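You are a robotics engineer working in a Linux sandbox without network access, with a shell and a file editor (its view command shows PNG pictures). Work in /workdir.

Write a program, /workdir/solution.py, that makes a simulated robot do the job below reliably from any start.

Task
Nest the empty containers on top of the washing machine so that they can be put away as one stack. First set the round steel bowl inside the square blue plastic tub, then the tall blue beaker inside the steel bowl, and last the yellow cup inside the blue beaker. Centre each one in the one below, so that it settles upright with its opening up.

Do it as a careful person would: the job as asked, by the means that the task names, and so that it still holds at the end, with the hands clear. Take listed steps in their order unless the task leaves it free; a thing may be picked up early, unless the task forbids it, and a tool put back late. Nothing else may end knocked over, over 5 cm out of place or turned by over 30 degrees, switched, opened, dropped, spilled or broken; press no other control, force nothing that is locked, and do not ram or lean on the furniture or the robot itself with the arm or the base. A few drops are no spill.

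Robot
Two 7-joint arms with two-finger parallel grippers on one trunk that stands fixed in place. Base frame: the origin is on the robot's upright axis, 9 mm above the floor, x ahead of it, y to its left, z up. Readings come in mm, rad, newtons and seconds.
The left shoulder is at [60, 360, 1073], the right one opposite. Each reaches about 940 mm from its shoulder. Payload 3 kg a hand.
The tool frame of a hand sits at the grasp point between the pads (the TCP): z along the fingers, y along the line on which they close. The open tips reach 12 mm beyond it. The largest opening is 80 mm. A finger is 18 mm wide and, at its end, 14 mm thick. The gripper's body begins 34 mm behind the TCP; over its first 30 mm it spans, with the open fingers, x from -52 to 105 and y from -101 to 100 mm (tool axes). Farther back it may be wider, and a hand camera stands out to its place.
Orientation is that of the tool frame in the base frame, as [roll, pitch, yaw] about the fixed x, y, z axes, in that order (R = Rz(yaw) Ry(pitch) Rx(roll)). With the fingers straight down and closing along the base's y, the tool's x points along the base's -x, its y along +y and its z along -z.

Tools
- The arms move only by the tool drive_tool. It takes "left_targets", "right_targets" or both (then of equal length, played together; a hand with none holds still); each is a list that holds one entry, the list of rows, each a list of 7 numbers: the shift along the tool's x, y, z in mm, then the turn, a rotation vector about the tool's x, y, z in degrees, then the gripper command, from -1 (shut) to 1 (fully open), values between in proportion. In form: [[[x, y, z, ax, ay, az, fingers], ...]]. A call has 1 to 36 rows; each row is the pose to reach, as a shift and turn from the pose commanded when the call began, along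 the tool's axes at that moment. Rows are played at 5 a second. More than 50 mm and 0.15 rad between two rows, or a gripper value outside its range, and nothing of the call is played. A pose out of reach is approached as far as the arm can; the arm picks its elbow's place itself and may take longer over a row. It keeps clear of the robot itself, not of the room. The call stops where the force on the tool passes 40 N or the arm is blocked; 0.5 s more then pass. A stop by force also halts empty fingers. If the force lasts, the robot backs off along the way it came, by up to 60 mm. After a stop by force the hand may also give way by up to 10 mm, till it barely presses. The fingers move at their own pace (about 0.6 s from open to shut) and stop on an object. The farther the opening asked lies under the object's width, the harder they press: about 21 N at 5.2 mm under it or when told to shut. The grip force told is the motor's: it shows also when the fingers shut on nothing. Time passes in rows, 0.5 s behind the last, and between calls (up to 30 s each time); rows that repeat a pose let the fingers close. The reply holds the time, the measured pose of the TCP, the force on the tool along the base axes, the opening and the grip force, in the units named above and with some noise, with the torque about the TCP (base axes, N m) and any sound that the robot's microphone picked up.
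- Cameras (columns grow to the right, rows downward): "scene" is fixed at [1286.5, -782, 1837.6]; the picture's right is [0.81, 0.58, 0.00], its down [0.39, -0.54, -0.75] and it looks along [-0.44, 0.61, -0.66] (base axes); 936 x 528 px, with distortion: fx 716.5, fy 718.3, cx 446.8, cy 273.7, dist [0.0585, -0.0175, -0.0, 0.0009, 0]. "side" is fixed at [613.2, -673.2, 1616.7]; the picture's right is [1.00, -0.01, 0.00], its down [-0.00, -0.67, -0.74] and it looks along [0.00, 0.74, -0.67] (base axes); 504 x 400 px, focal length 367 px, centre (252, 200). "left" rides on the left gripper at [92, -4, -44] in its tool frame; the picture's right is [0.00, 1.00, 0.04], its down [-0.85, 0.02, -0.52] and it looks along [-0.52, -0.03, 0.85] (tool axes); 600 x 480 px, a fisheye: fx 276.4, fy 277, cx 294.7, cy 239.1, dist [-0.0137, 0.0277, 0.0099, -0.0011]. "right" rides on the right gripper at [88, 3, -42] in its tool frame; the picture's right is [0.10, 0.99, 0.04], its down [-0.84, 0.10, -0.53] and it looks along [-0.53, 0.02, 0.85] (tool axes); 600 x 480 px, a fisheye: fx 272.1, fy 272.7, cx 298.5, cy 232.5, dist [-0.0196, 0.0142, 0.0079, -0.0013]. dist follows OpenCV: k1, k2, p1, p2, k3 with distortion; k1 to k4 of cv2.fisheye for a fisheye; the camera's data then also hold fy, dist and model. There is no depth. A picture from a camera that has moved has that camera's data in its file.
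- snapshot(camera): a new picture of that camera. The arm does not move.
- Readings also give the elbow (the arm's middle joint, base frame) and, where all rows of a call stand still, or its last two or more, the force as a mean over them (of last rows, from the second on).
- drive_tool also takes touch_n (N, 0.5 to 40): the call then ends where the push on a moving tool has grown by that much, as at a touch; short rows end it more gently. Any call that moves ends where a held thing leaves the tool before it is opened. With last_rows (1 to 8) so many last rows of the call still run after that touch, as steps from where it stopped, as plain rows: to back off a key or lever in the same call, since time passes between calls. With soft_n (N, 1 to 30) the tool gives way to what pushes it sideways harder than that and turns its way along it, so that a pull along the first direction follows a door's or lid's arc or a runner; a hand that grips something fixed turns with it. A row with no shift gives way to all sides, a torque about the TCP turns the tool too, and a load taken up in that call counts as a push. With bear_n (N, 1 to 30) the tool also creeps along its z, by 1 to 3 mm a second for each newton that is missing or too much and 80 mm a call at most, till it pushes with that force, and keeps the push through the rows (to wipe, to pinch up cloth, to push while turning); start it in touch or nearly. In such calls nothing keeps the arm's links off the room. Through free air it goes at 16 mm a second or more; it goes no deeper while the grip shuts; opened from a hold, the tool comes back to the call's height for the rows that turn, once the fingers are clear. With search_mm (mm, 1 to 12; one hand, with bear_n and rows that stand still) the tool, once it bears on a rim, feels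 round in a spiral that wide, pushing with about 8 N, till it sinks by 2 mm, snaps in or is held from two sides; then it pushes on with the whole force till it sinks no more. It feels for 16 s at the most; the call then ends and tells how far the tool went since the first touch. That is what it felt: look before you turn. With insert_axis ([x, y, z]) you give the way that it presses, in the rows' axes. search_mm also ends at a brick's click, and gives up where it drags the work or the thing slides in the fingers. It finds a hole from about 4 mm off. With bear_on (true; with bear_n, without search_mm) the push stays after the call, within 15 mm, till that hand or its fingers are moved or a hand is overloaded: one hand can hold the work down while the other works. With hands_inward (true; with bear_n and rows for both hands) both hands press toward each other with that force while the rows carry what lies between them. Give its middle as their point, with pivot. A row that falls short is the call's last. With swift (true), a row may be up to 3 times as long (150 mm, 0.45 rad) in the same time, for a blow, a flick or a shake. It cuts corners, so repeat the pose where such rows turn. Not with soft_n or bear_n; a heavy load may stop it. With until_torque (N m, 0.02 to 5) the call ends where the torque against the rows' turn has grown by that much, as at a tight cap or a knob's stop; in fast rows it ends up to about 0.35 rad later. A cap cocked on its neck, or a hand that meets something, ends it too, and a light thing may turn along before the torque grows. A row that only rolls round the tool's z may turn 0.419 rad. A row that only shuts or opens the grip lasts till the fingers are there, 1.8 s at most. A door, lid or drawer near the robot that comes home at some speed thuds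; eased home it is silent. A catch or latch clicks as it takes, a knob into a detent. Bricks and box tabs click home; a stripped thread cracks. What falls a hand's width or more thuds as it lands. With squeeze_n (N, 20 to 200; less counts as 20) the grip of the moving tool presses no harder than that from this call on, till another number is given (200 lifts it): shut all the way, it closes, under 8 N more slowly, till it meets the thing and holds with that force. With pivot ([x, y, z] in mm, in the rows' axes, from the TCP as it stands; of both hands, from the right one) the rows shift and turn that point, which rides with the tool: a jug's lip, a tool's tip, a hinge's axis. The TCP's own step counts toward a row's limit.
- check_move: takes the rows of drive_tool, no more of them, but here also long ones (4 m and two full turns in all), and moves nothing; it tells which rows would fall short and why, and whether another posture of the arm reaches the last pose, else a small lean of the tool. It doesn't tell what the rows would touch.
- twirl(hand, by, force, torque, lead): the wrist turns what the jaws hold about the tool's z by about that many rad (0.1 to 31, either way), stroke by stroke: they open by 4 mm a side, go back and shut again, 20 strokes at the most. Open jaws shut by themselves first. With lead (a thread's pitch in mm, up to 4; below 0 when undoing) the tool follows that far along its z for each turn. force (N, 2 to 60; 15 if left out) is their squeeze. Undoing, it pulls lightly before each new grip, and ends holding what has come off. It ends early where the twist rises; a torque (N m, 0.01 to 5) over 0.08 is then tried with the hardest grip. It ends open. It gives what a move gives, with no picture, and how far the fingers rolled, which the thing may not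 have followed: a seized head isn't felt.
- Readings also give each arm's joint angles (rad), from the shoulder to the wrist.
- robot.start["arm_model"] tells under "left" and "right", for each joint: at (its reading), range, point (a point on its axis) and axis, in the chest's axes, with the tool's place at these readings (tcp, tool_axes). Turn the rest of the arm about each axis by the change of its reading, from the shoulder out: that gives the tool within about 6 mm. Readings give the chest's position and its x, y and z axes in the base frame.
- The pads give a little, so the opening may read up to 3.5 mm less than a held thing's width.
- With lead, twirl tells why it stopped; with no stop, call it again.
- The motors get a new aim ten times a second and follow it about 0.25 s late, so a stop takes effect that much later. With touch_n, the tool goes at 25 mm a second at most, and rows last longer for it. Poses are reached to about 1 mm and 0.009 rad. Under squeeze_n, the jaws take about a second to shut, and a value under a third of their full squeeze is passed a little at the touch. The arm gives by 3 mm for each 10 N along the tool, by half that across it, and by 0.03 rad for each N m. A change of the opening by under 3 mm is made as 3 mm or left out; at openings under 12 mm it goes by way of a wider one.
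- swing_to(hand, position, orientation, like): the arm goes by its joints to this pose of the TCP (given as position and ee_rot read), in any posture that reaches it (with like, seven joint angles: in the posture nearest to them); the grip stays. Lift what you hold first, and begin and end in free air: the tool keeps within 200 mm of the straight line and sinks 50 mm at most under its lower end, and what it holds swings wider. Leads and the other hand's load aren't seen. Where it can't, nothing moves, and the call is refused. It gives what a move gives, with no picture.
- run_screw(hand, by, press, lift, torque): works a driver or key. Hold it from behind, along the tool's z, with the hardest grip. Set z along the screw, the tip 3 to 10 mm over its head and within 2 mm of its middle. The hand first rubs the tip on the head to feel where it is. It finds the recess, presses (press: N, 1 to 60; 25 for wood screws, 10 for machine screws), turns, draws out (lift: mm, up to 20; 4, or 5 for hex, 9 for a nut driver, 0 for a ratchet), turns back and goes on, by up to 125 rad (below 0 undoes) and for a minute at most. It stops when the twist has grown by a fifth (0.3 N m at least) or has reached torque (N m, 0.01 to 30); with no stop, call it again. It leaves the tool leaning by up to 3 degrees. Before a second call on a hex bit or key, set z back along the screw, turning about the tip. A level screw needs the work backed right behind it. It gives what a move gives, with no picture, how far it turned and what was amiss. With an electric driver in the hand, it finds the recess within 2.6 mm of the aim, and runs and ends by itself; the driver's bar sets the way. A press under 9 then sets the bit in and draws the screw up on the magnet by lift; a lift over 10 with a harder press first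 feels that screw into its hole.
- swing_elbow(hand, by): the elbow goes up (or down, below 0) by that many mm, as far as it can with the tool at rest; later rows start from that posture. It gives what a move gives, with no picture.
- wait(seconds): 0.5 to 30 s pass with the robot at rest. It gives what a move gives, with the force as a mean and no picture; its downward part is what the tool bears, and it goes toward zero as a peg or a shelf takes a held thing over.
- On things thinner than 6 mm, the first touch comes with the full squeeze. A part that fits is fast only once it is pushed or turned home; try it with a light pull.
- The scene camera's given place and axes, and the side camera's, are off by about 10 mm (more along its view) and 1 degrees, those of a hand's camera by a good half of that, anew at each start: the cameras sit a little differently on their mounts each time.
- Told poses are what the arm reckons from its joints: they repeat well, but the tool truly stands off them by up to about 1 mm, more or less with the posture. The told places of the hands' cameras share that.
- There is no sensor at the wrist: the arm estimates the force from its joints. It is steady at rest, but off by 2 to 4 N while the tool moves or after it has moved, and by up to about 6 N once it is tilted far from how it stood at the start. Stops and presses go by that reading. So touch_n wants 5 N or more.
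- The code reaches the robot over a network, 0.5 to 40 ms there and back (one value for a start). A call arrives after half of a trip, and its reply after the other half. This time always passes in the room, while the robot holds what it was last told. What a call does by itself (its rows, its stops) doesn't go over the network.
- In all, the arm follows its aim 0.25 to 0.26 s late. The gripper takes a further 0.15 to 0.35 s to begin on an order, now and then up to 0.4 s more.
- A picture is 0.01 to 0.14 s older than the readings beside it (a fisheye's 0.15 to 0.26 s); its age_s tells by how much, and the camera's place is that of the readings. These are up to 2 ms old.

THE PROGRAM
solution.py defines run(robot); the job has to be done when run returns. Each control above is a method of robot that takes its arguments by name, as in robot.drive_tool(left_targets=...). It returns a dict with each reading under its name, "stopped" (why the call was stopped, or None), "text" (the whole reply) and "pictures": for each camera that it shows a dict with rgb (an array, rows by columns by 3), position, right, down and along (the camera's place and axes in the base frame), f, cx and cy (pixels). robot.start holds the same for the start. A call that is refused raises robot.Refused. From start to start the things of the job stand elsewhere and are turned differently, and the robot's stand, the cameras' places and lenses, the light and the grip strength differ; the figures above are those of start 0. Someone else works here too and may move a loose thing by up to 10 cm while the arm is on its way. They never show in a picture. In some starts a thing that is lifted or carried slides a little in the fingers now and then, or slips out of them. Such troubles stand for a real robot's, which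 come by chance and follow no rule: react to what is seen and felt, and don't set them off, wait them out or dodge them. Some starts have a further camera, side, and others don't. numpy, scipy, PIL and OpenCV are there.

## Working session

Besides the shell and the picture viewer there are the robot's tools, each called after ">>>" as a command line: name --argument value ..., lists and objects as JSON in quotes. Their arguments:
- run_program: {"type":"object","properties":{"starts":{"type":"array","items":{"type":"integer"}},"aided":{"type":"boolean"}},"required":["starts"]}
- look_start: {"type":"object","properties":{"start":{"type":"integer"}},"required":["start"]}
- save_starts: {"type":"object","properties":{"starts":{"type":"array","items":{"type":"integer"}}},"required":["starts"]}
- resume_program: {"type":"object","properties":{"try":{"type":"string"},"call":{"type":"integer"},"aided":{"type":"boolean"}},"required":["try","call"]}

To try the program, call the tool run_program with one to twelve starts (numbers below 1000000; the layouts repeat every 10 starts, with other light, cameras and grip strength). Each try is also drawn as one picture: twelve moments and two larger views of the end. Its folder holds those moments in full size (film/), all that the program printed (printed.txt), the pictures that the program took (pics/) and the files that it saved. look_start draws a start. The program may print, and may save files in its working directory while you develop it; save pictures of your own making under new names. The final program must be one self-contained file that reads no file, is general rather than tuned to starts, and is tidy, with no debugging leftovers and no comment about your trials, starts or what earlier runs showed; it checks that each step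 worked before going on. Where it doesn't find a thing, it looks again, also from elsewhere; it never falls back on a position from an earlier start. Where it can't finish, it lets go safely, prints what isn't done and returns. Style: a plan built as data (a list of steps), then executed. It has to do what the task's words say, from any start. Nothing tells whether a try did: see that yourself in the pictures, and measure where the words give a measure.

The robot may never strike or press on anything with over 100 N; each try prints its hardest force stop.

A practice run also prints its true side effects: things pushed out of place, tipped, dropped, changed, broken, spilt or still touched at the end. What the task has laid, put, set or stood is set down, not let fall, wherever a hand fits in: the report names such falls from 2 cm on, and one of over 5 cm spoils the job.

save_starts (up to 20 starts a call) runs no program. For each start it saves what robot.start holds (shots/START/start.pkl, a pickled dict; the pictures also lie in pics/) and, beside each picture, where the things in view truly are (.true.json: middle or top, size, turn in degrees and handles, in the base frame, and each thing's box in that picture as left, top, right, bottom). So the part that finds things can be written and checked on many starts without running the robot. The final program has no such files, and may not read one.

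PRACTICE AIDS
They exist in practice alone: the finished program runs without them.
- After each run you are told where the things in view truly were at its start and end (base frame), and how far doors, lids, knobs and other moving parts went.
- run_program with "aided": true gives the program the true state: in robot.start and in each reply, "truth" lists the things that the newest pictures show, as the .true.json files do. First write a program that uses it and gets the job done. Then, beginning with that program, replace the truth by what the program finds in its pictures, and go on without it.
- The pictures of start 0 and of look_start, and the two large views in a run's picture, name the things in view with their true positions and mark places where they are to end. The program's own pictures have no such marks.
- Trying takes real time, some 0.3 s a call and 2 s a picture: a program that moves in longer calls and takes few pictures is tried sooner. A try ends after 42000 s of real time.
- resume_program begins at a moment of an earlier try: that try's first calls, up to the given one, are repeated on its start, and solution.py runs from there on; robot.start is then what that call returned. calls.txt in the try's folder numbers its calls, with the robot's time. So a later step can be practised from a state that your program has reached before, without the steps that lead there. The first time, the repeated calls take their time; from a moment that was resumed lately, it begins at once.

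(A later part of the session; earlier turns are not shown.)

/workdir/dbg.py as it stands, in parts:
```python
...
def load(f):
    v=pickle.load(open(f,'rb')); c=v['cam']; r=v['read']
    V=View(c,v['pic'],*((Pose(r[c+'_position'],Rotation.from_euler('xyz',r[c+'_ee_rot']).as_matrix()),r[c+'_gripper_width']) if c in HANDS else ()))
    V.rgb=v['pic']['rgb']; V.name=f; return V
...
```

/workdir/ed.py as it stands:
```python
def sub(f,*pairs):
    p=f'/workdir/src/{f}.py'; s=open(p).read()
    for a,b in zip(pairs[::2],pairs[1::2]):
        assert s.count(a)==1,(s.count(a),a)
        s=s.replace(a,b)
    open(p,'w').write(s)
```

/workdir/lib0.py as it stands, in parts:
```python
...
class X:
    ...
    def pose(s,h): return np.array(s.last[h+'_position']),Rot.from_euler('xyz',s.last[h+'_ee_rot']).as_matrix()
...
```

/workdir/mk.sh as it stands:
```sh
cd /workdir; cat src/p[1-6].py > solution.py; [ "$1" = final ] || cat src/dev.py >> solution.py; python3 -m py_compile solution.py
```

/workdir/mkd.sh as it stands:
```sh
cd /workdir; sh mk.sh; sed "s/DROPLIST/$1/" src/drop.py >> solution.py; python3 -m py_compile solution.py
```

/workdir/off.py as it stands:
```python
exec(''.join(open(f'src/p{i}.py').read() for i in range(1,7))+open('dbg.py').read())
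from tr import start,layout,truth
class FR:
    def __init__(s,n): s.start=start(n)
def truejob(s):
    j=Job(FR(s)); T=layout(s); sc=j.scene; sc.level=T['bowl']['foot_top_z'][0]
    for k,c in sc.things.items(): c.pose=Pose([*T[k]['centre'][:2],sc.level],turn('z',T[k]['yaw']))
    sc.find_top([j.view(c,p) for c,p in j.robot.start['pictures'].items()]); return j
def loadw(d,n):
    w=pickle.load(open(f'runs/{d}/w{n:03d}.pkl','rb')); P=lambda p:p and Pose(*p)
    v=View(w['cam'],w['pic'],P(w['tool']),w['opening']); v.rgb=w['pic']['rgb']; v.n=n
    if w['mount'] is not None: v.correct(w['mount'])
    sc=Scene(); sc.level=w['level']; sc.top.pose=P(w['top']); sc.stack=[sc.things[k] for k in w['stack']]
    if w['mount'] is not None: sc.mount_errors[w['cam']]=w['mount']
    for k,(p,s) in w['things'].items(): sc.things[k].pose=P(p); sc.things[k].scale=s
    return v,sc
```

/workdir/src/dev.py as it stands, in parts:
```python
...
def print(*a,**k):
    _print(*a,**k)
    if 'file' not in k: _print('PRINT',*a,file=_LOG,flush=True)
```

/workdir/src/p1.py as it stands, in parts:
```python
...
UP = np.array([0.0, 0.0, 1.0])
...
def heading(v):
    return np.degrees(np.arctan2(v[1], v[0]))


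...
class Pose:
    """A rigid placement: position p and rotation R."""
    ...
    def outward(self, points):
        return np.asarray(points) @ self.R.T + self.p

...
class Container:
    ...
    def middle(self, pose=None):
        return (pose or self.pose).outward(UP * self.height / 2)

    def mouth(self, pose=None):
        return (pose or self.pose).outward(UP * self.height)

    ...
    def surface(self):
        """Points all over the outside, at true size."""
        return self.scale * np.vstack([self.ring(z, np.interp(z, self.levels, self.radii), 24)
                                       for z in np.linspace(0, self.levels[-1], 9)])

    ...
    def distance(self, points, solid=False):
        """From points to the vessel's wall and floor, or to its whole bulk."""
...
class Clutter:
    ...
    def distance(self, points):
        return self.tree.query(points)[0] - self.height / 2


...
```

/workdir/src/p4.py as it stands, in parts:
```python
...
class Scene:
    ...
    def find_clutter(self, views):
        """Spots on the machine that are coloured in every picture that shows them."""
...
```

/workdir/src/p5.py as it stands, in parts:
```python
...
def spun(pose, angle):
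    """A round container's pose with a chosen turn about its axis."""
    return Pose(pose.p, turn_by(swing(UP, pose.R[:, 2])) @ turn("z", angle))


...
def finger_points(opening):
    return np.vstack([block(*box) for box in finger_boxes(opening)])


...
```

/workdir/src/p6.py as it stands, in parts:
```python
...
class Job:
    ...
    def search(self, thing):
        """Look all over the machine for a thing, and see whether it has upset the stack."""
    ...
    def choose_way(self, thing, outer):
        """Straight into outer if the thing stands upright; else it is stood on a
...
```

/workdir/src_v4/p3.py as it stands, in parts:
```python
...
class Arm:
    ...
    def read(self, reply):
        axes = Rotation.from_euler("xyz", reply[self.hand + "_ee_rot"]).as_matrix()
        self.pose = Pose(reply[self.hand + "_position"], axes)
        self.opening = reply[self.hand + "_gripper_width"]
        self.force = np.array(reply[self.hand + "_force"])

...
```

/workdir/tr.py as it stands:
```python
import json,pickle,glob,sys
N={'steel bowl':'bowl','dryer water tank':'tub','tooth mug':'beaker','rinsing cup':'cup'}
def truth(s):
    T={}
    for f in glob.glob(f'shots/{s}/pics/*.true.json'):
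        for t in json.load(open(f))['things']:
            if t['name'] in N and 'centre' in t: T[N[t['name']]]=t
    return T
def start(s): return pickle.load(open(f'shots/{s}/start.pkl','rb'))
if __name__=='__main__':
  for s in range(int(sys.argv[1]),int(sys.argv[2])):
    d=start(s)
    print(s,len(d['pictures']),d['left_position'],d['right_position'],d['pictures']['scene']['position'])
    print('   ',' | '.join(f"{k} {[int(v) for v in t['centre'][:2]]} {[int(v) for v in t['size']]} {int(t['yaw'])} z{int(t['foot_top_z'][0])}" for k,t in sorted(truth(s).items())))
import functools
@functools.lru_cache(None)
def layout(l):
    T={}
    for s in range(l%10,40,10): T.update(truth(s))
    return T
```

```bash
cd /workdir && export OMP_NUM_THREADS=1 OPENBLAS_NUM_THREADS=1; cat > e10.py <<'EOF'
from ed import sub
sub('p5','''    for side, (pitch, slant) in itertools.product((1, -1), ((0, 0), (12, 0), (-12, 0), (0, 10), (0, 18), (0, 26))):
''','''    leans = (0, 0), (12, 0), (-12, 0), (0, 10), (0, 18), (0, 26)
    for side, (pitch, slant) in itertools.product((1, -1), leans):
''','''take, tip, 5.0, 40, 18,
                   (pitch''','''take, tip, 5.0, 18 if thing.in_tub else 40, 18,
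                   (pitch''',
'''        fingers = finger_points(grip.release if placing else grip.approach)
''','''        fingers = np.vstack([finger_points(grip.release if placing else grip.approach), finger_points(grip.width)])
''')
sub('p6','self.load.grip.width + 8','self.load.grip.width + 4')
sub('p4','''        on_stack = [(tub.pose.p + z * UP, 110, lambda s: tub.distance(s, solid=True) < 30, askew)
                    for z in (8, 24, 42, 60)]
''','''        summit = max(t.mouth()[2] for t in self.stack) - self.level
        on_stack = [(tub.pose.p + z * UP, 110, lambda s: tub.distance(s, solid=True) < 40, askew)
                    for z in np.linspace(8, summit, round(summit / 17))]
''','''            if share > least:
                least, best = share, (True, pose, thing.in_tub)
            if share > 0.75:
                break
''','''            if share > least and thing.lowest(pose) > self.level - 6:
                least, best = share, (True, pose, thing.in_tub)
                if share > 0.75:
                    break
''')
sub('p1','''    def ring(self''','''    def lowest(self, pose):
        return pose.outward(self.surface())[:, 2].min()

    def ring(self''','-(self.surface() @ R[2]).min()], R)','-self.lowest(Pose(0 * UP, R))], R)')
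sub('p6','(arm.pose @ held).outward(thing.surface())[:, 2].min() - self.scene.level','thing.lowest(arm.pose @ held) - self.scene.level')
sub('p5','(z - t.outward(load)[:, 2].min())','(z - thing.lowest(t @ held))')
EOF
python3 e10.py && sh mk.sh && cat > t14.py <<'EOF'
exec(open('off.py').read())
import time,sys
np.set_printoptions(precision=1,suppress=True,linewidth=200)
for a in sys.argv[1:]:
    d,n,k=a.split(':'); n=int(n) or len(glob.glob(f'runs/{d}/w*.pkl'))-2
    vs=[loadw(d,n+i)[0] for i in range(3)]; sc=loadw(d,n+2)[1]; t=sc.things[k]; t0=time.time()
    for q in sc.stack[1:]: q.in_tub=True
    any(map(sc.follow_stack,vs))
    r=sc.search(vs,t); t1=time.time(); j=Job(FR(int(d[9:])%40)); j.scene=j.planner.scene=sc; sc.find_clutter(vs)
    w=j.choose_way(t,sc.stack[-1]); w=w and f'{w.cost:.1f} {w.arm.hand} {w.grip.pose.R[:,2].round(2).tolist()} take {w.grip.take.tilt:.0f} at {(spun(t.pose,w.pick_turn)@w.grip.pose).p} goal {w.goal.p} {w.goal.tilt:.0f}'
    print(d,n,r,t.middle(),round(t.pose.tilt),round(heading(t.pose.R[:,2])),t.in_tub,f'{t1-t0:.0f}s',w,f'{time.time()-t1:.0f}s')
EOF
python3 t14.py 017_start3:15:bowl 017_start5:0:bowl 017_start9:0:cup 016_start1:84:beaker 016_start5:41:beaker; grep -hoE "n2  at .* w [0-9.]+" runs/01[4-7]*/log.txt | awk '{print int($NF)}' | sort -n | uniq -c | tr '\n' ';' | tr -s ' '
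```

```text
017_start3 15 True [720.2  63.6 887.2] 0 0 True 23s 14.2 left [0.0, -0.27, -0.96] take 0 at [720.2 122.  909.1] goal [721.9  81.8 860.2] 0 1s
017_start5 60 True [840.3 107.4 872.4] 0 0 True 21s 15.3 left [0.0, 0.27, -0.96] take 0 at [802.8 152.1 894.4] goal [845.2 128.  845.5] 0 0s
017_start9 134 True [ 669.5  170.6 1001. ] 0 0 True 31s 6.0 left [0.14, 0.0, -0.99] take 0 at [ 669.5  170.6 1025.9] goal [781.9 127.6 860. ] 0 13s
016_start1 84 True [705.4 186.6 915.4] 51 -131 True 29s 13.1 left [0.0, 0.0, -1.0] take 0 at [689.3 168.  934.9] goal [797.7 294.2 855. ] 0 6s
016_start5 41 True [835.  203.3 903.1] 122 7 True 25s 42.5 left [0.91, 0.0, 0.42] take 0 at [805.2 199.8 922.7] goal [662.7 123.9 870.9] 88 32s
 30 0; 12 2; 2 3; 6 5; 1 10; 2 15; 7 17; 6 18; 5 22; 2 25; 5 39; 23 40; 1 56; 9 57; 16 58; 8 59; 1 60; 8 61; 7 62; 3 63; 9 64; 2 77; 2 78; 124 79; 47 80;
```

```bash
cd /workdir && export OMP_NUM_THREADS=1 OPENBLAS_NUM_THREADS=1; cat > e11.py <<'EOF'
from ed import sub
sub('p5','''        fingers = np.vstack([finger_points(grip.release if placing else grip.approach), finger_points(grip.width)])
''','''        openings = [grip.release] if placing else [grip.approach, grip.width]
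        fingers = np.vstack([finger_points(opening) for opening in openings])
''')
EOF
python3 e11.py && python3 t14.py 017_start9:0:cup && python3 t7.py && sh mkd.sh "{'bowl':[(1,.7)],'beaker':[(1,.3),(1,.7)],'cup':[(1,.4),(1,.7)]}"
```

```text
017_start9 134 True [ 669.5  170.6 1001. ] 0 0 True 30s 4.8 left [0.0, 0.0, -1.0] take 0 at [ 669.5  170.6 1025.9] goal [655.1 182.1 912.1] 0 1s
21  bowl 9.9 left p0 h[26] e104 beaker 0.3 left p0 h[26] e211 cup 4.2 left p0 h[26, 26, 30] e187 3.5
2  bowl 6.8 right p0 h[26] e139 beaker 1.7 left p16 h[26] e176 cup 5.1 left p16 h[26, 26, 26, 30, 30] e164 3.0
3  bowl 6.8 right p0 h[26] e127 beaker 1.4 left p8 h[26] e223 cup 4.2 left p0 h[30] e212 3.0
4  bowl 5.8 left p0 h[26] e139 beaker 0.3 left p0 h[26] e188 cup 4.1 left p0 h[26] e187 3.2
5  bowl 7.6 left p0 h[66] e151 beaker 2.2 left p22 h[26] e199 cup 6.4 left p22 h[26, 26] e199 3.2
16  bowl 6.8 right p0 h[26] e139 beaker 0.8 left p0 h[26] e200 cup 4.2 left p0 h[26, 26] e151 3.1
7  bowl 7.5 left p0 h[26] e151 beaker 0.4 left p0 h[26, 26] e152 cup 4.3 left p0 h[26] e115 3.5
8  bowl 6.4 right p0 h[58] e175 beaker 0.8 left p0 h[26, 26] e200 cup 4.1 left p0 h[26, 30] e200 3.8
9  bowl 6.2 right p0 h[58] e127 beaker 0.9 left p0 h[26] e199 cup 4.2 left p0 h[26, 26] e235 3.8
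20  bowl 6.6 right p0 h[26] e127 beaker 1.9 left p16 h[26, 26] e176 cup 5.0 right p8 h[30] e152 2.8
```

>>> run_program --starts '[3,5,2]'

```text
start 3: the program ran to its end; ended at 756 s after 323 calls; force stops 0; side effects: none; picture: runs/018_start3/film.png
truly, at the start (base frame, mm): steel bowl middle [869.0, -105.0, 884.0], turned 2.0 degrees; dryer cup top [717.0, 89.0, 860.0], turned 156.0 degrees; tooth mug middle [832.0, 328.0, 904.0], turned -124.0 degrees; soda bowl top [869.0, -105.0, 860.0], turned 2.0 degrees; rinsing cup middle [548.0, 274.0, 894.0], turned -145.0 degrees; tooth mug top [832.0, 328.0, 861.0], turned -124.0 degrees; toothpaste tube middle [590.0, 647.0, 1367.0], turned -43.0 degrees; basin tap lever middle [523.0, 752.0, 1000.0], turned to -0.0 degrees (shut 0.0, open 22.0)
truly, at the end (base frame, mm): steel bowl middle [724.0, 79.0, 888.0], turned -159.0 degrees; dryer cup top [720.0, 77.0, 860.0], turned 158.0 degrees; tooth mug middle [720.0, 75.0, 912.0], turned -140.0 degrees; soda bowl top [724.0, 79.0, 864.0], turned -159.0 degrees; rinsing cup middle [720.0, 75.0, 936.0], turned 38.0 degrees; tooth mug top [720.0, 75.0, 869.0], turned -140.0 degrees; basin tap lever middle [523.0, 752.0, 1000.0], turned to -0.0 degrees (shut 0.0, open 22.0); toothpaste tube middle [590.0, 647.0, 1367.0], turned -43.0 degrees; basin plug middle [607.0, 676.0, 867.0], turned -9.0 degrees; cleaning cloth middle [428.0, 840.0, 869.0], its own corners [[332.0, 785.0, 830.0], [361.0, 861.0, 857.0], [545.0, 862.0, 869.0], [423.0, 796.0, 882.0]], 23% lying open; right shower door middle [120.0, 903.0, 1183.0], turned to 26.6 degrees (shut 0.0, open 36.0)
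truly, parts that move: basin tap lever turns from 0 (shut) to 22 (open) degrees: -0 at the start, -0 to -0 on the way, -0 at the end; right shower door turns from 0 (shut) to 36 (open) degrees: 26.6 at the start, 26.6 to 26.6 on the way, 26.6 at the end; washing machine programme dial turns from 0 (shut) to 240 (open) degrees: -0 at the start, -0 to -0 on the way, -0 at the end; sensor soap dispenser power button slides from 0 (shut) to 3 (open) mm: -0 at the start, -0 to -0 on the way, -0 at the end; washing machine detergent drawer slides from 0 (shut) to 240 (open) mm: 0 at the start, 0 to 0 on the way, 0 at the end; washing machine start button slides from 0 (shut) to 3 (open) mm: -0 at the start, -0 to -0 on the way, -0 at the end; washer water valve turns from -90 (shut) to 0 (open) degrees: 0 at the start, 0 to 0 on the way, 0 at the end

start 5: the program ran to its end; ended at 635 s after 272 calls; force stops 0; side effects: none; picture: runs/018_start5/film.png
truly, at the start (base frame, mm): steel bowl middle [765.0, -159.0, 871.0], turned 30.0 degrees; dryer cup top [856.0, 134.0, 847.0], turned 12.0 degrees; tooth mug middle [686.0, 82.0, 890.0], turned -112.0 degrees; soda bowl top [765.0, -159.0, 847.0], turned 30.0 degrees; rinsing cup middle [568.0, 4.0, 880.0], turned 24.0 degrees; tooth mug top [686.0, 82.0, 848.0], turned -112.0 degrees; dryer water tank middle [856.0, 134.0, 878.0], turned 12.0 degrees; toothpaste tube middle [689.0, 596.0, 1354.0], turned -49.0 degrees
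truly, at the end (base frame, mm): steel bowl middle [817.0, 135.0, 874.0], turned 120.0 degrees; dryer cup top [820.0, 127.0, 847.0], turned 8.0 degrees; tooth mug middle [819.0, 134.0, 898.0], turned -64.0 degrees; soda bowl top [817.0, 135.0, 851.0], turned 120.0 degrees; rinsing cup middle [819.0, 134.0, 923.0], turned 74.0 degrees; tooth mug top [819.0, 134.0, 856.0], turned -64.0 degrees; serum pump bottle middle [646.0, 642.0, 1317.0], turned -52.0 degrees; toothpaste tube middle [689.0, 596.0, 1354.0], turned -49.0 degrees; basin tap lever middle [635.0, 708.0, 986.0], turned to -0.0 degrees (shut 0.0, open 22.0)
truly, parts that move: washing machine detergent drawer slides from 0 (shut) to 240 (open) mm: 0 at the start, 0 to 0 on the way, 0 at the end; washing machine programme dial turns from 0 (shut) to 240 (open) degrees: -0 at the start, -0 to -0 on the way, -0 at the end; washer water valve turns from -90 (shut) to 0 (open) degrees: 0 at the start, 0 to 0 on the way, 0 at the end; washing machine start button slides from 0 (shut) to 3 (open) mm: -0 at the start, -0 to -0 on the way, -0 at the end; sensor soap dispenser power button slides from 0 (shut) to 3 (open) mm: -0 at the start, -0 to -0 on the way, -0 at the end; basin tap lever turns from 0 (shut) to 22 (open) degrees: -0 at the start, -0 to -0 on the way, -0 at the end

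start 2: the program ran to its end; ended at 954 s after 205 calls; force stops 0; side effects: tooth mug tipped; soda bowl was dropped, not set down; picture: runs/018_start2/film.png
truly, at the start (base frame, mm): steel bowl middle [905.0, -259.0, 873.0], turned 41.0 degrees; dryer cup top [760.0, 9.0, 849.0], turned -141.0 degrees; tooth mug middle [809.0, 259.0, 893.0], turned 37.0 degrees; soda bowl top [905.0, -259.0, 849.0], turned 41.0 degrees; rinsing cup middle [655.0, -72.0, 883.0], turned -130.0 degrees; tooth mug top [809.0, 259.0, 850.0], turned 37.0 degrees; toothpaste tube middle [700.0, 567.0, 1356.0], turned -48.0 degrees
truly, at the end (base frame, mm): steel bowl middle [774.0, -2.0, 877.0], turned 94.0 degrees; dryer cup top [769.0, -6.0, 849.0], turned -142.0 degrees; tooth mug middle [934.0, 121.0, 875.0], turned 128.0 degrees; soda bowl top [774.0, -2.0, 853.0], turned 94.0 degrees; rinsing cup middle [655.0, -72.0, 883.0], turned -130.0 degrees; tooth mug top [897.0, 99.0, 873.0], turned 128.0 degrees; toothpaste tube middle [700.0, 567.0, 1356.0], turned -48.0 degrees; basin tap lever middle [642.0, 678.0, 988.0], turned to -0.0 degrees (shut 0.0, open 22.0); right shower door middle [253.0, 862.0, 1172.0], turned to 26.6 degrees (shut 0.0, open 36.0)
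truly, parts that move: basin tap lever turns from 0 (shut) to 22 (open) degrees: -0 at the start, -0 to -0 on the way, -0 at the end; right shower door turns from 0 (shut) to 36 (open) degrees: 26.6 at the start, 26.6 to 26.6 on the way, 26.6 at the end; washing machine programme dial turns from 0 (shut) to 240 (open) degrees: -0 at the start, -0 to -0 on the way, -0 at the end; washing machine detergent drawer slides from 0 (shut) to 240 (open) mm: 0 at the start, 0 to 0 on the way, 0 at the end; washing machine start button slides from 0 (shut) to 3 (open) mm: -0 at the start, -0 to -0 on the way, -0 at the end; sensor soap dispenser power button slides from 0 (shut) to 3 (open) mm: -0 at the start, -0 to -0 on the way, -0 at the end; washer water valve turns from -90 (shut) to 0 (open) degrees: 0 at the start, 0 to 0 on the way, 0 at the end
Giving up: the beaker would not settle in the bowl. Not done
```

```bash
cd /workdir && cat mk.sh && sh mk.sh && wc -l src/*.py solution.py
```

```text
cd /workdir; cat src/p[1-6].py > solution.py; [ "$1" = final ] || cat src/dev.py >> solution.py; python3 -m py_compile solution.py
    51 src/dev.py
    25 src/drop.py
   213 src/p1.py
   279 src/p2.py
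   125 src/p3.py
   205 src/p4.py
   192 src/p5.py
   361 src/p6.py
  1426 solution.py
  2877 total
```

```bash
cd /workdir && cat src/p6.py
```

```text
# ----------------------------------------------------------------------- job

TRAVEL_HEIGHT = 175  # of an empty hand over the machine
ATTEMPTS = 10
CALIBRATION_VIEWS = (  # wrist's twist toward the other arm, pitch, distance
    (80, -15, 330), (30, 25, 330), (0, -15, 190), (-40, 20, 200), (-100, -20, 300))
Load = namedtuple("Load", "thing grip held")  # held: the thing's pose in the tool's frame


class Job:
    def __init__(self, robot):
        self.robot = robot
        self.arms = [Arm(robot, hand) for hand in HANDS]
        self.arm = None  # the working arm
        self.load = None  # what it holds
        self.scene = Scene()
        self.planner = Planner(self.scene, self.arms)

    # looking

    def view(self, camera, picture=None):
        picture = picture or self.robot.snapshot(camera=camera)["pictures"][camera]
        if camera not in HANDS:
            return View(camera, picture)
        arm = self.arms[HANDS.index(camera)]
        view = View(camera, picture, arm.pose, arm.opening)
        view.correct(self.scene.mount_errors.get(camera, np.zeros(6)))
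        return view

    def look(self):
        return self.view(self.arm.hand)

    def look_at(self, point, twist=0, pitch=0, distance=260):
        """Picture a point from above, keeping to the robot's side of it."""
        arm = self.arm
        ahead = toward(arm.bearing(point))
        axes = tool_axes(heading(ahead) + twist, pitch)
        pose = Pose(point - axes @ (np.array([90, 0, -43]) + distance * np.array([-0.52, 0, 0.85])), axes)
        pose.p[2] = max(pose.p[2], self.scene.level + TRAVEL_HEIGHT)
        while apart(pose.p, arm.shoulder) > 420 and (
                arm.spare_reach(pose) < 25 or self.planner.past_far_edges(pose.outward(self.planner.body)) > -10):
            pose = pose.shifted(-10 * ahead)
        pose = pose.shifted(ahead * max(380 - apart(pose.p, arm.shoulder), 0))
        self.travel(pose)
        return self.look()

    def travel(self, goal, arm=None):
        """Take an empty hand to a pose, over the top of everything."""
        arm = arm or self.arm
        z = self.scene.level + TRAVEL_HEIGHT - 5
        way_in = drawn_back(goal, np.linalg.norm(arm.pose.p - goal.p))
        if apart(arm.pose.p, way_in.p) > 12 or np.linalg.norm(turn_of(arm.pose.R.T @ goal.R)) > 8:
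            arm.rise_to(z)
            if goal.p[2] < z:
                arm.move(goal.shifted(UP * (z - goal.p[2])))
        arm.move(goal)

    def use(self, arm, focus):
        """Make this the working arm; the first time, calibrate its camera."""
        for other in self.arms:
            if other is not arm and apart(other.pose.p, other.rest.p) > 20:
                self.travel(other.rest, other)
        self.arm = arm
        for extra in (0, 40, 80):
            if arm.hand in self.scene.mount_errors:
                return
            inward = np.sign(arm.shoulder[1])
            views = [self.look_at(focus, twist * inward, pitch, distance + extra)
                     for twist, pitch, distance in CALIBRATION_VIEWS]
            if self.scene.calibrate(arm.hand, views):
                self.scene.find_top(views)
                self.scene.find_clutter(views)
            else:
                for thing in self.scene.others(*self.scene.stack[1:]):
                    self.scene.follow(views[-1], thing)
        if arm.hand not in self.scene.mount_errors:
            raise Setback(f"the {arm.hand} camera's pictures do not agree")

    # steps of the plan

    def survey(self):
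        pictures = self.robot.start["pictures"]
        views = [self.view(camera, picture) for camera, picture in pictures.items()]
        missing = self.scene.survey(views)
        for pitch in (0, 25):
            if not missing:
                return
            for arm in self.arms:
                inward = arm.bearing(arm.rest.p) - 35 * np.sign(arm.shoulder[1])
                arm.move(Pose(arm.rest.p + UP * 4 * pitch, tool_axes(inward, pitch)))
            missing = self.scene.survey([self.view(camera) for camera in pictures])
        if missing:
            raise Setback(f"the {missing} is not to be seen")

    def nest(self, inner, outer):
        scene = self.scene
        thing, outer = scene.things[inner], scene.things[outer]
        for _ in range(ATTEMPTS):
            try:
                way = self.approach(thing, outer)
                self.pick(thing, way)
                if outer.distance(way.goal.p, solid=True) < 0:
                    self.insert(outer)
                    self.inspect(thing)
                else:
                    self.set_down(way.goal)
            except Setback as setback:
                print(f"{inner}: {setback}")
                self.let_go()
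                self.search(thing)
            if len(scene.stack) > 1 and not scene.is_nested(outer, scene.stack[-2], slack=22):
                self.nest(scene.stack.pop().name, scene.stack[-1].name)
                self.search(thing)
            if scene.is_nested(thing, outer):
                scene.stack.append(thing)
                return
        raise Setback(f"the {inner} would not settle in the {outer.name}")

    def clear(self):
        for arm in self.arms:
            if apart(arm.pose.p, arm.rest.p) > 20:
                self.travel(arm.rest, arm)

    # finding a thing again

    def inspect(self, thing):
        """See from two sides how a thing that was just let go has settled."""
        twist, _ = self.arm.attitude(self.arm.pose)
        views = [self.look(), self.look_at(thing.mouth(), twist - np.copysign(70, twist), 0, 170)]
        thing.pose, share = self.scene.sunken(views, thing)
        if share < SEEN or not self.scene.follow_stack(views[-1]):
            raise Setback("it is not where it was let go")

    def search(self, thing):
        """Look all over the machine for a thing, and see whether it has upset the stack."""
        scene = self.scene
        last = scene.under(thing.middle())
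        for focus, pitch in (((2 * last + scene.top.pose.p) / 3, -12), (scene.top.pose.p, 0), (last, -20)):
            inward = np.sign(self.arm.shoulder[1])
            views = [self.look_at(focus, twist * inward, pitch, 320) for twist in (70, 0, -90)]
            if any(map(scene.follow_stack, views)) and scene.search(views, thing):
                scene.check_uppermost(views)
                scene.find_clutter(views)
                return
        raise Setback(f"the {thing.name} or the tub is not on the machine any more")

    # handling

    def choose_way(self, thing, outer):
        """Straight into outer if the thing stands upright; else it is stood on a
        free spot first, or, failing that, laid so that this can be done."""
        planner, way = self.planner, None
        if thing.pose.tilt < 25:
            way = planner.transfer(thing, thing.pose, [(self.scene.seat(thing, outer), 0)], self.arm)
        for goals in (planner.safe_spots, planner.beds):
            way = way or planner.transfer(thing, thing.pose, goals(thing), self.arm)
        return way

    def push_free(self, thing):
        """Push a thing that lies too close to another for any grip into the open."""
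        shove = not thing.in_tub and self.planner.shove(thing)
        if shove:
            arm, begin, end = shove
            self.use(arm, thing.middle())
            arm.set_fingers(0)
            self.travel(begin.shifted(70 * UP))
            if not arm.feel(begin, 5):
                arm.feel(end, 5)
                arm.move(arm.pose.shifted(10 * unit(begin.p - end.p)))

    def approach(self, thing, outer):
        """Bring a hand down over the thing, following it if it is moved."""
        for _ in range(8):
            way = self.choose_way(thing, outer)
            if not way:
                self.push_free(thing)
                raise Setback("no hand could take it")
            if way.arm is not self.arm:
                self.use(way.arm, (thing.middle() + 2 * outer.middle()) / 3)
                continue
            if abs(self.arm.order - way.grip.approach) > 1:
                self.arm.set_fingers(way.grip.approach)
            for height in (70, 35):
                expected = thing.middle()
                self.travel(drawn_back(spun(thing.pose, way.pick_turn) @ way.grip.take @ way.grip.pose, height))
                if not self.scene.follow(self.look(), thing):
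                    raise Setback("it is not where it was")
                if apart(thing.middle(), expected) > 4:
                    break
            else:
                return way
        raise Setback("it does not stay in its place")

    def pick(self, thing, way):
        arm, grip = self.arm, way.grip
        tool = spun(thing.pose, way.pick_turn) @ grip.take @ grip.pose
        if arm.feel(tool, 5) and arm.feel(tool) and arm.pose.p[2] > tool.p[2] + 3:
            raise Setback("the fingers met something on the way down")
        pose, share = self.scene.match(self.look(), thing, thing.pose, 4)
        if share < 0.35 or apart(thing.middle(pose), thing.middle()) > 6:
            raise Setback("it is not between the fingers")
        arm.set_fingers(0)
        self.load = Load(thing, grip, arm.pose.inverse() @ spun(pose, way.pick_turn) @ grip.take)
        thing.in_tub = False
        self.check_grip()

    def is_holding(self):
        return self.load and max(self.load.grip.width - 8, 0.4) < self.arm.opening < self.load.grip.width + 4

    def check_grip(self):
        if not self.is_holding():
            raise Setback("it is not in the fingers")

    def check_load(self):
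        """See how the load sits in the fingers now; returns the picture."""
        self.check_grip()
        (thing, _, held), tool, view = self.load, self.arm.pose, self.look()
        pose, share = in_hand(view, thing, tool @ held)
        thing.pose = pose if share > 0.4 else tool @ held
        self.load = self.load._replace(held=tool.inverse() @ thing.pose)
        return view

    def tool_for(self, goal):
        """The tool pose that holds the load at goal, but for a turn about its axis."""
        _, grip, held = self.load
        planned = goal @ grip.pose @ held
        return Pose(goal.p, turn_by(swing(planned.R[:, 2], goal.R[:, 2])) @ planned.R) @ held.inverse()

    def carry(self, tool):
        """Take the load over a tool pose by the lowest free way; returns a picture from
        there. A load that has slid to the fingertips is put down for a new grip."""
        while True:
            thing, grip, held = self.load
            if held.inverse().p[2] > thing.height + 1 or (grip.pose @ held).tilt > 20:
                self.put_down()
                raise Setback("it has slid in the fingers")
            begin, end = self.planner.route(self.arm, thing, held, tool)
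            is_high_enough = begin.p[2] < self.arm.pose.p[2] + 5
            self.arm.move(end if is_high_enough else begin, 20)
            view = self.check_load()
            if is_high_enough:
                return view

    def landing(self, seat):
        """The load's pose as it lands on seat, turned to suit the hand."""
        thing, grip, _ = self.load
        cost, angle = self.planner.best_turn(self.arm, thing, seat, grip, True)
        if cost == np.inf:
            raise Setback("its place is out of reach now")
        return spun(seat, angle) @ grip.tip

    def lower(self, goal, entry):
        """Lower the load to goal, by feel for the last entry mm."""
        arm, tool = self.arm, self.tool_for(goal)
        arm.move(tool.shifted(entry * UP), 10)
        if not arm.feel(tool.shifted(8 * UP), 5):
            arm.feel(tool.shifted(-15 * UP), 2)

    def release(self):
        thing, grip, held = self.load
        thing.pose, self.load = self.arm.pose @ held, None
        self.arm.set_fingers(grip.release)

    def withdraw(self):
        self.arm.move(self.arm.pose @ Pose(-25 * UP), 10)
        self.arm.rise_to(self.arm.pose.p[2] + 60)

    def put_down(self):
        """Lower the load by feel, right where it is, and leave it there."""
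        arm, (thing, _, held) = self.arm, self.load
        height = thing.lowest(arm.pose @ held) - self.scene.level
        arm.feel(arm.pose.shifted(-(height + 12) * UP), 3)
        self.release()
        self.withdraw()

    def set_down(self, spot):
        thing, goal = self.load.thing, self.landing(spot)
        self.carry(self.tool_for(goal))
        self.lower(goal, CARRY_HEIGHT - 6)
        self.release()
        self.withdraw()
        thing.pose = spot

    def insert(self, outer):
        """Carry the load away from the machine's edges, then up and into outer."""
        scene, thing = self.scene, self.load.thing
        if scene.stack[0].distance(thing.pose.p, solid=True) > 5:
            for stopover in self.planner.stopovers(self.arm, thing):
                scene.follow(self.carry(stopover), scene.stack[0], slack=10)
        for _ in range(4):
            goal = self.landing(scene.seat(thing, outer))
            expected = outer.pose.p
            if not scene.follow_stack(self.carry(self.tool_for(goal))):
                raise Setback(f"the {outer.name} is not where it was")
            if apart(outer.pose.p, expected) < 8:
                break
        goal = goal.shifted(outer.pose.p - expected)
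        self.lower(goal, outer.mouth()[2] + 8 - goal.p[2])
        self.release()
        thing.in_tub = True
        if thing.wedges_in(outer):
            self.twist_home(thing, outer)
        self.withdraw()

    def twist_home(self, thing, outer):
        """A close fit may wedge early; eased and twisted a little, it sinks further."""
        arm = self.arm
        before, after = (arm.pose.nudged(np.array([0, 0, rise, 0, 0, twist]), outer.mouth())
                         for rise, twist in ((3, -5), (6, 5)))
        for _ in range(3):
            arm.move(before, 5)
            pose, share = self.scene.sunken([self.look()], thing)
            proud = thing.mouth(pose)[2] - outer.mouth()[2]
            if share < SEEN or not 0.25 < proud / thing.height < 0.45:
                return
            arm.set_fingers(0)
            arm.rise_to(after.p[2])
            arm.feel(after)
            arm.set_fingers(80)

    def let_go(self):
        """Set down whatever is still held, and lift the hand clear."""
        arm = self.arm
        if self.load:
            arm.set_fingers(0)
            thing, _, held = self.load
            thing.pose = arm.pose @ held
            with contextlib.suppress(Setback):
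                self.check_load()
                for spot, _ in self.planner.safe_spots(thing):
                    tool = arm.pose.shifted(spot.p - self.scene.under(thing.middle()))
                    if arm.spare_reach(tool) > 15:
                        self.carry(tool)
                        break
        with contextlib.suppress(Setback):
            if self.is_holding():
                self.put_down()
        self.load = None
        arm.rise_to(self.scene.level + TRAVEL_HEIGHT)
        arm.set_fingers(80)


PLAN = [
    ("survey", {}),
    ("nest", {"inner": "bowl", "outer": "tub"}),
    ("nest", {"inner": "beaker", "outer": "bowl"}),
    ("nest", {"inner": "cup", "outer": "beaker"}),
    ("clear", {}),
]


def run(robot):
    job = Job(robot)
    for index, (action, arguments) in enumerate(PLAN):
        try:
            getattr(job, action)(**arguments)
        except Setback as setback:
            print(f"Giving up: {setback}. Not done: {PLAN[index:]}")
            with contextlib.suppress(Setback):
                job.clear()
            return
```

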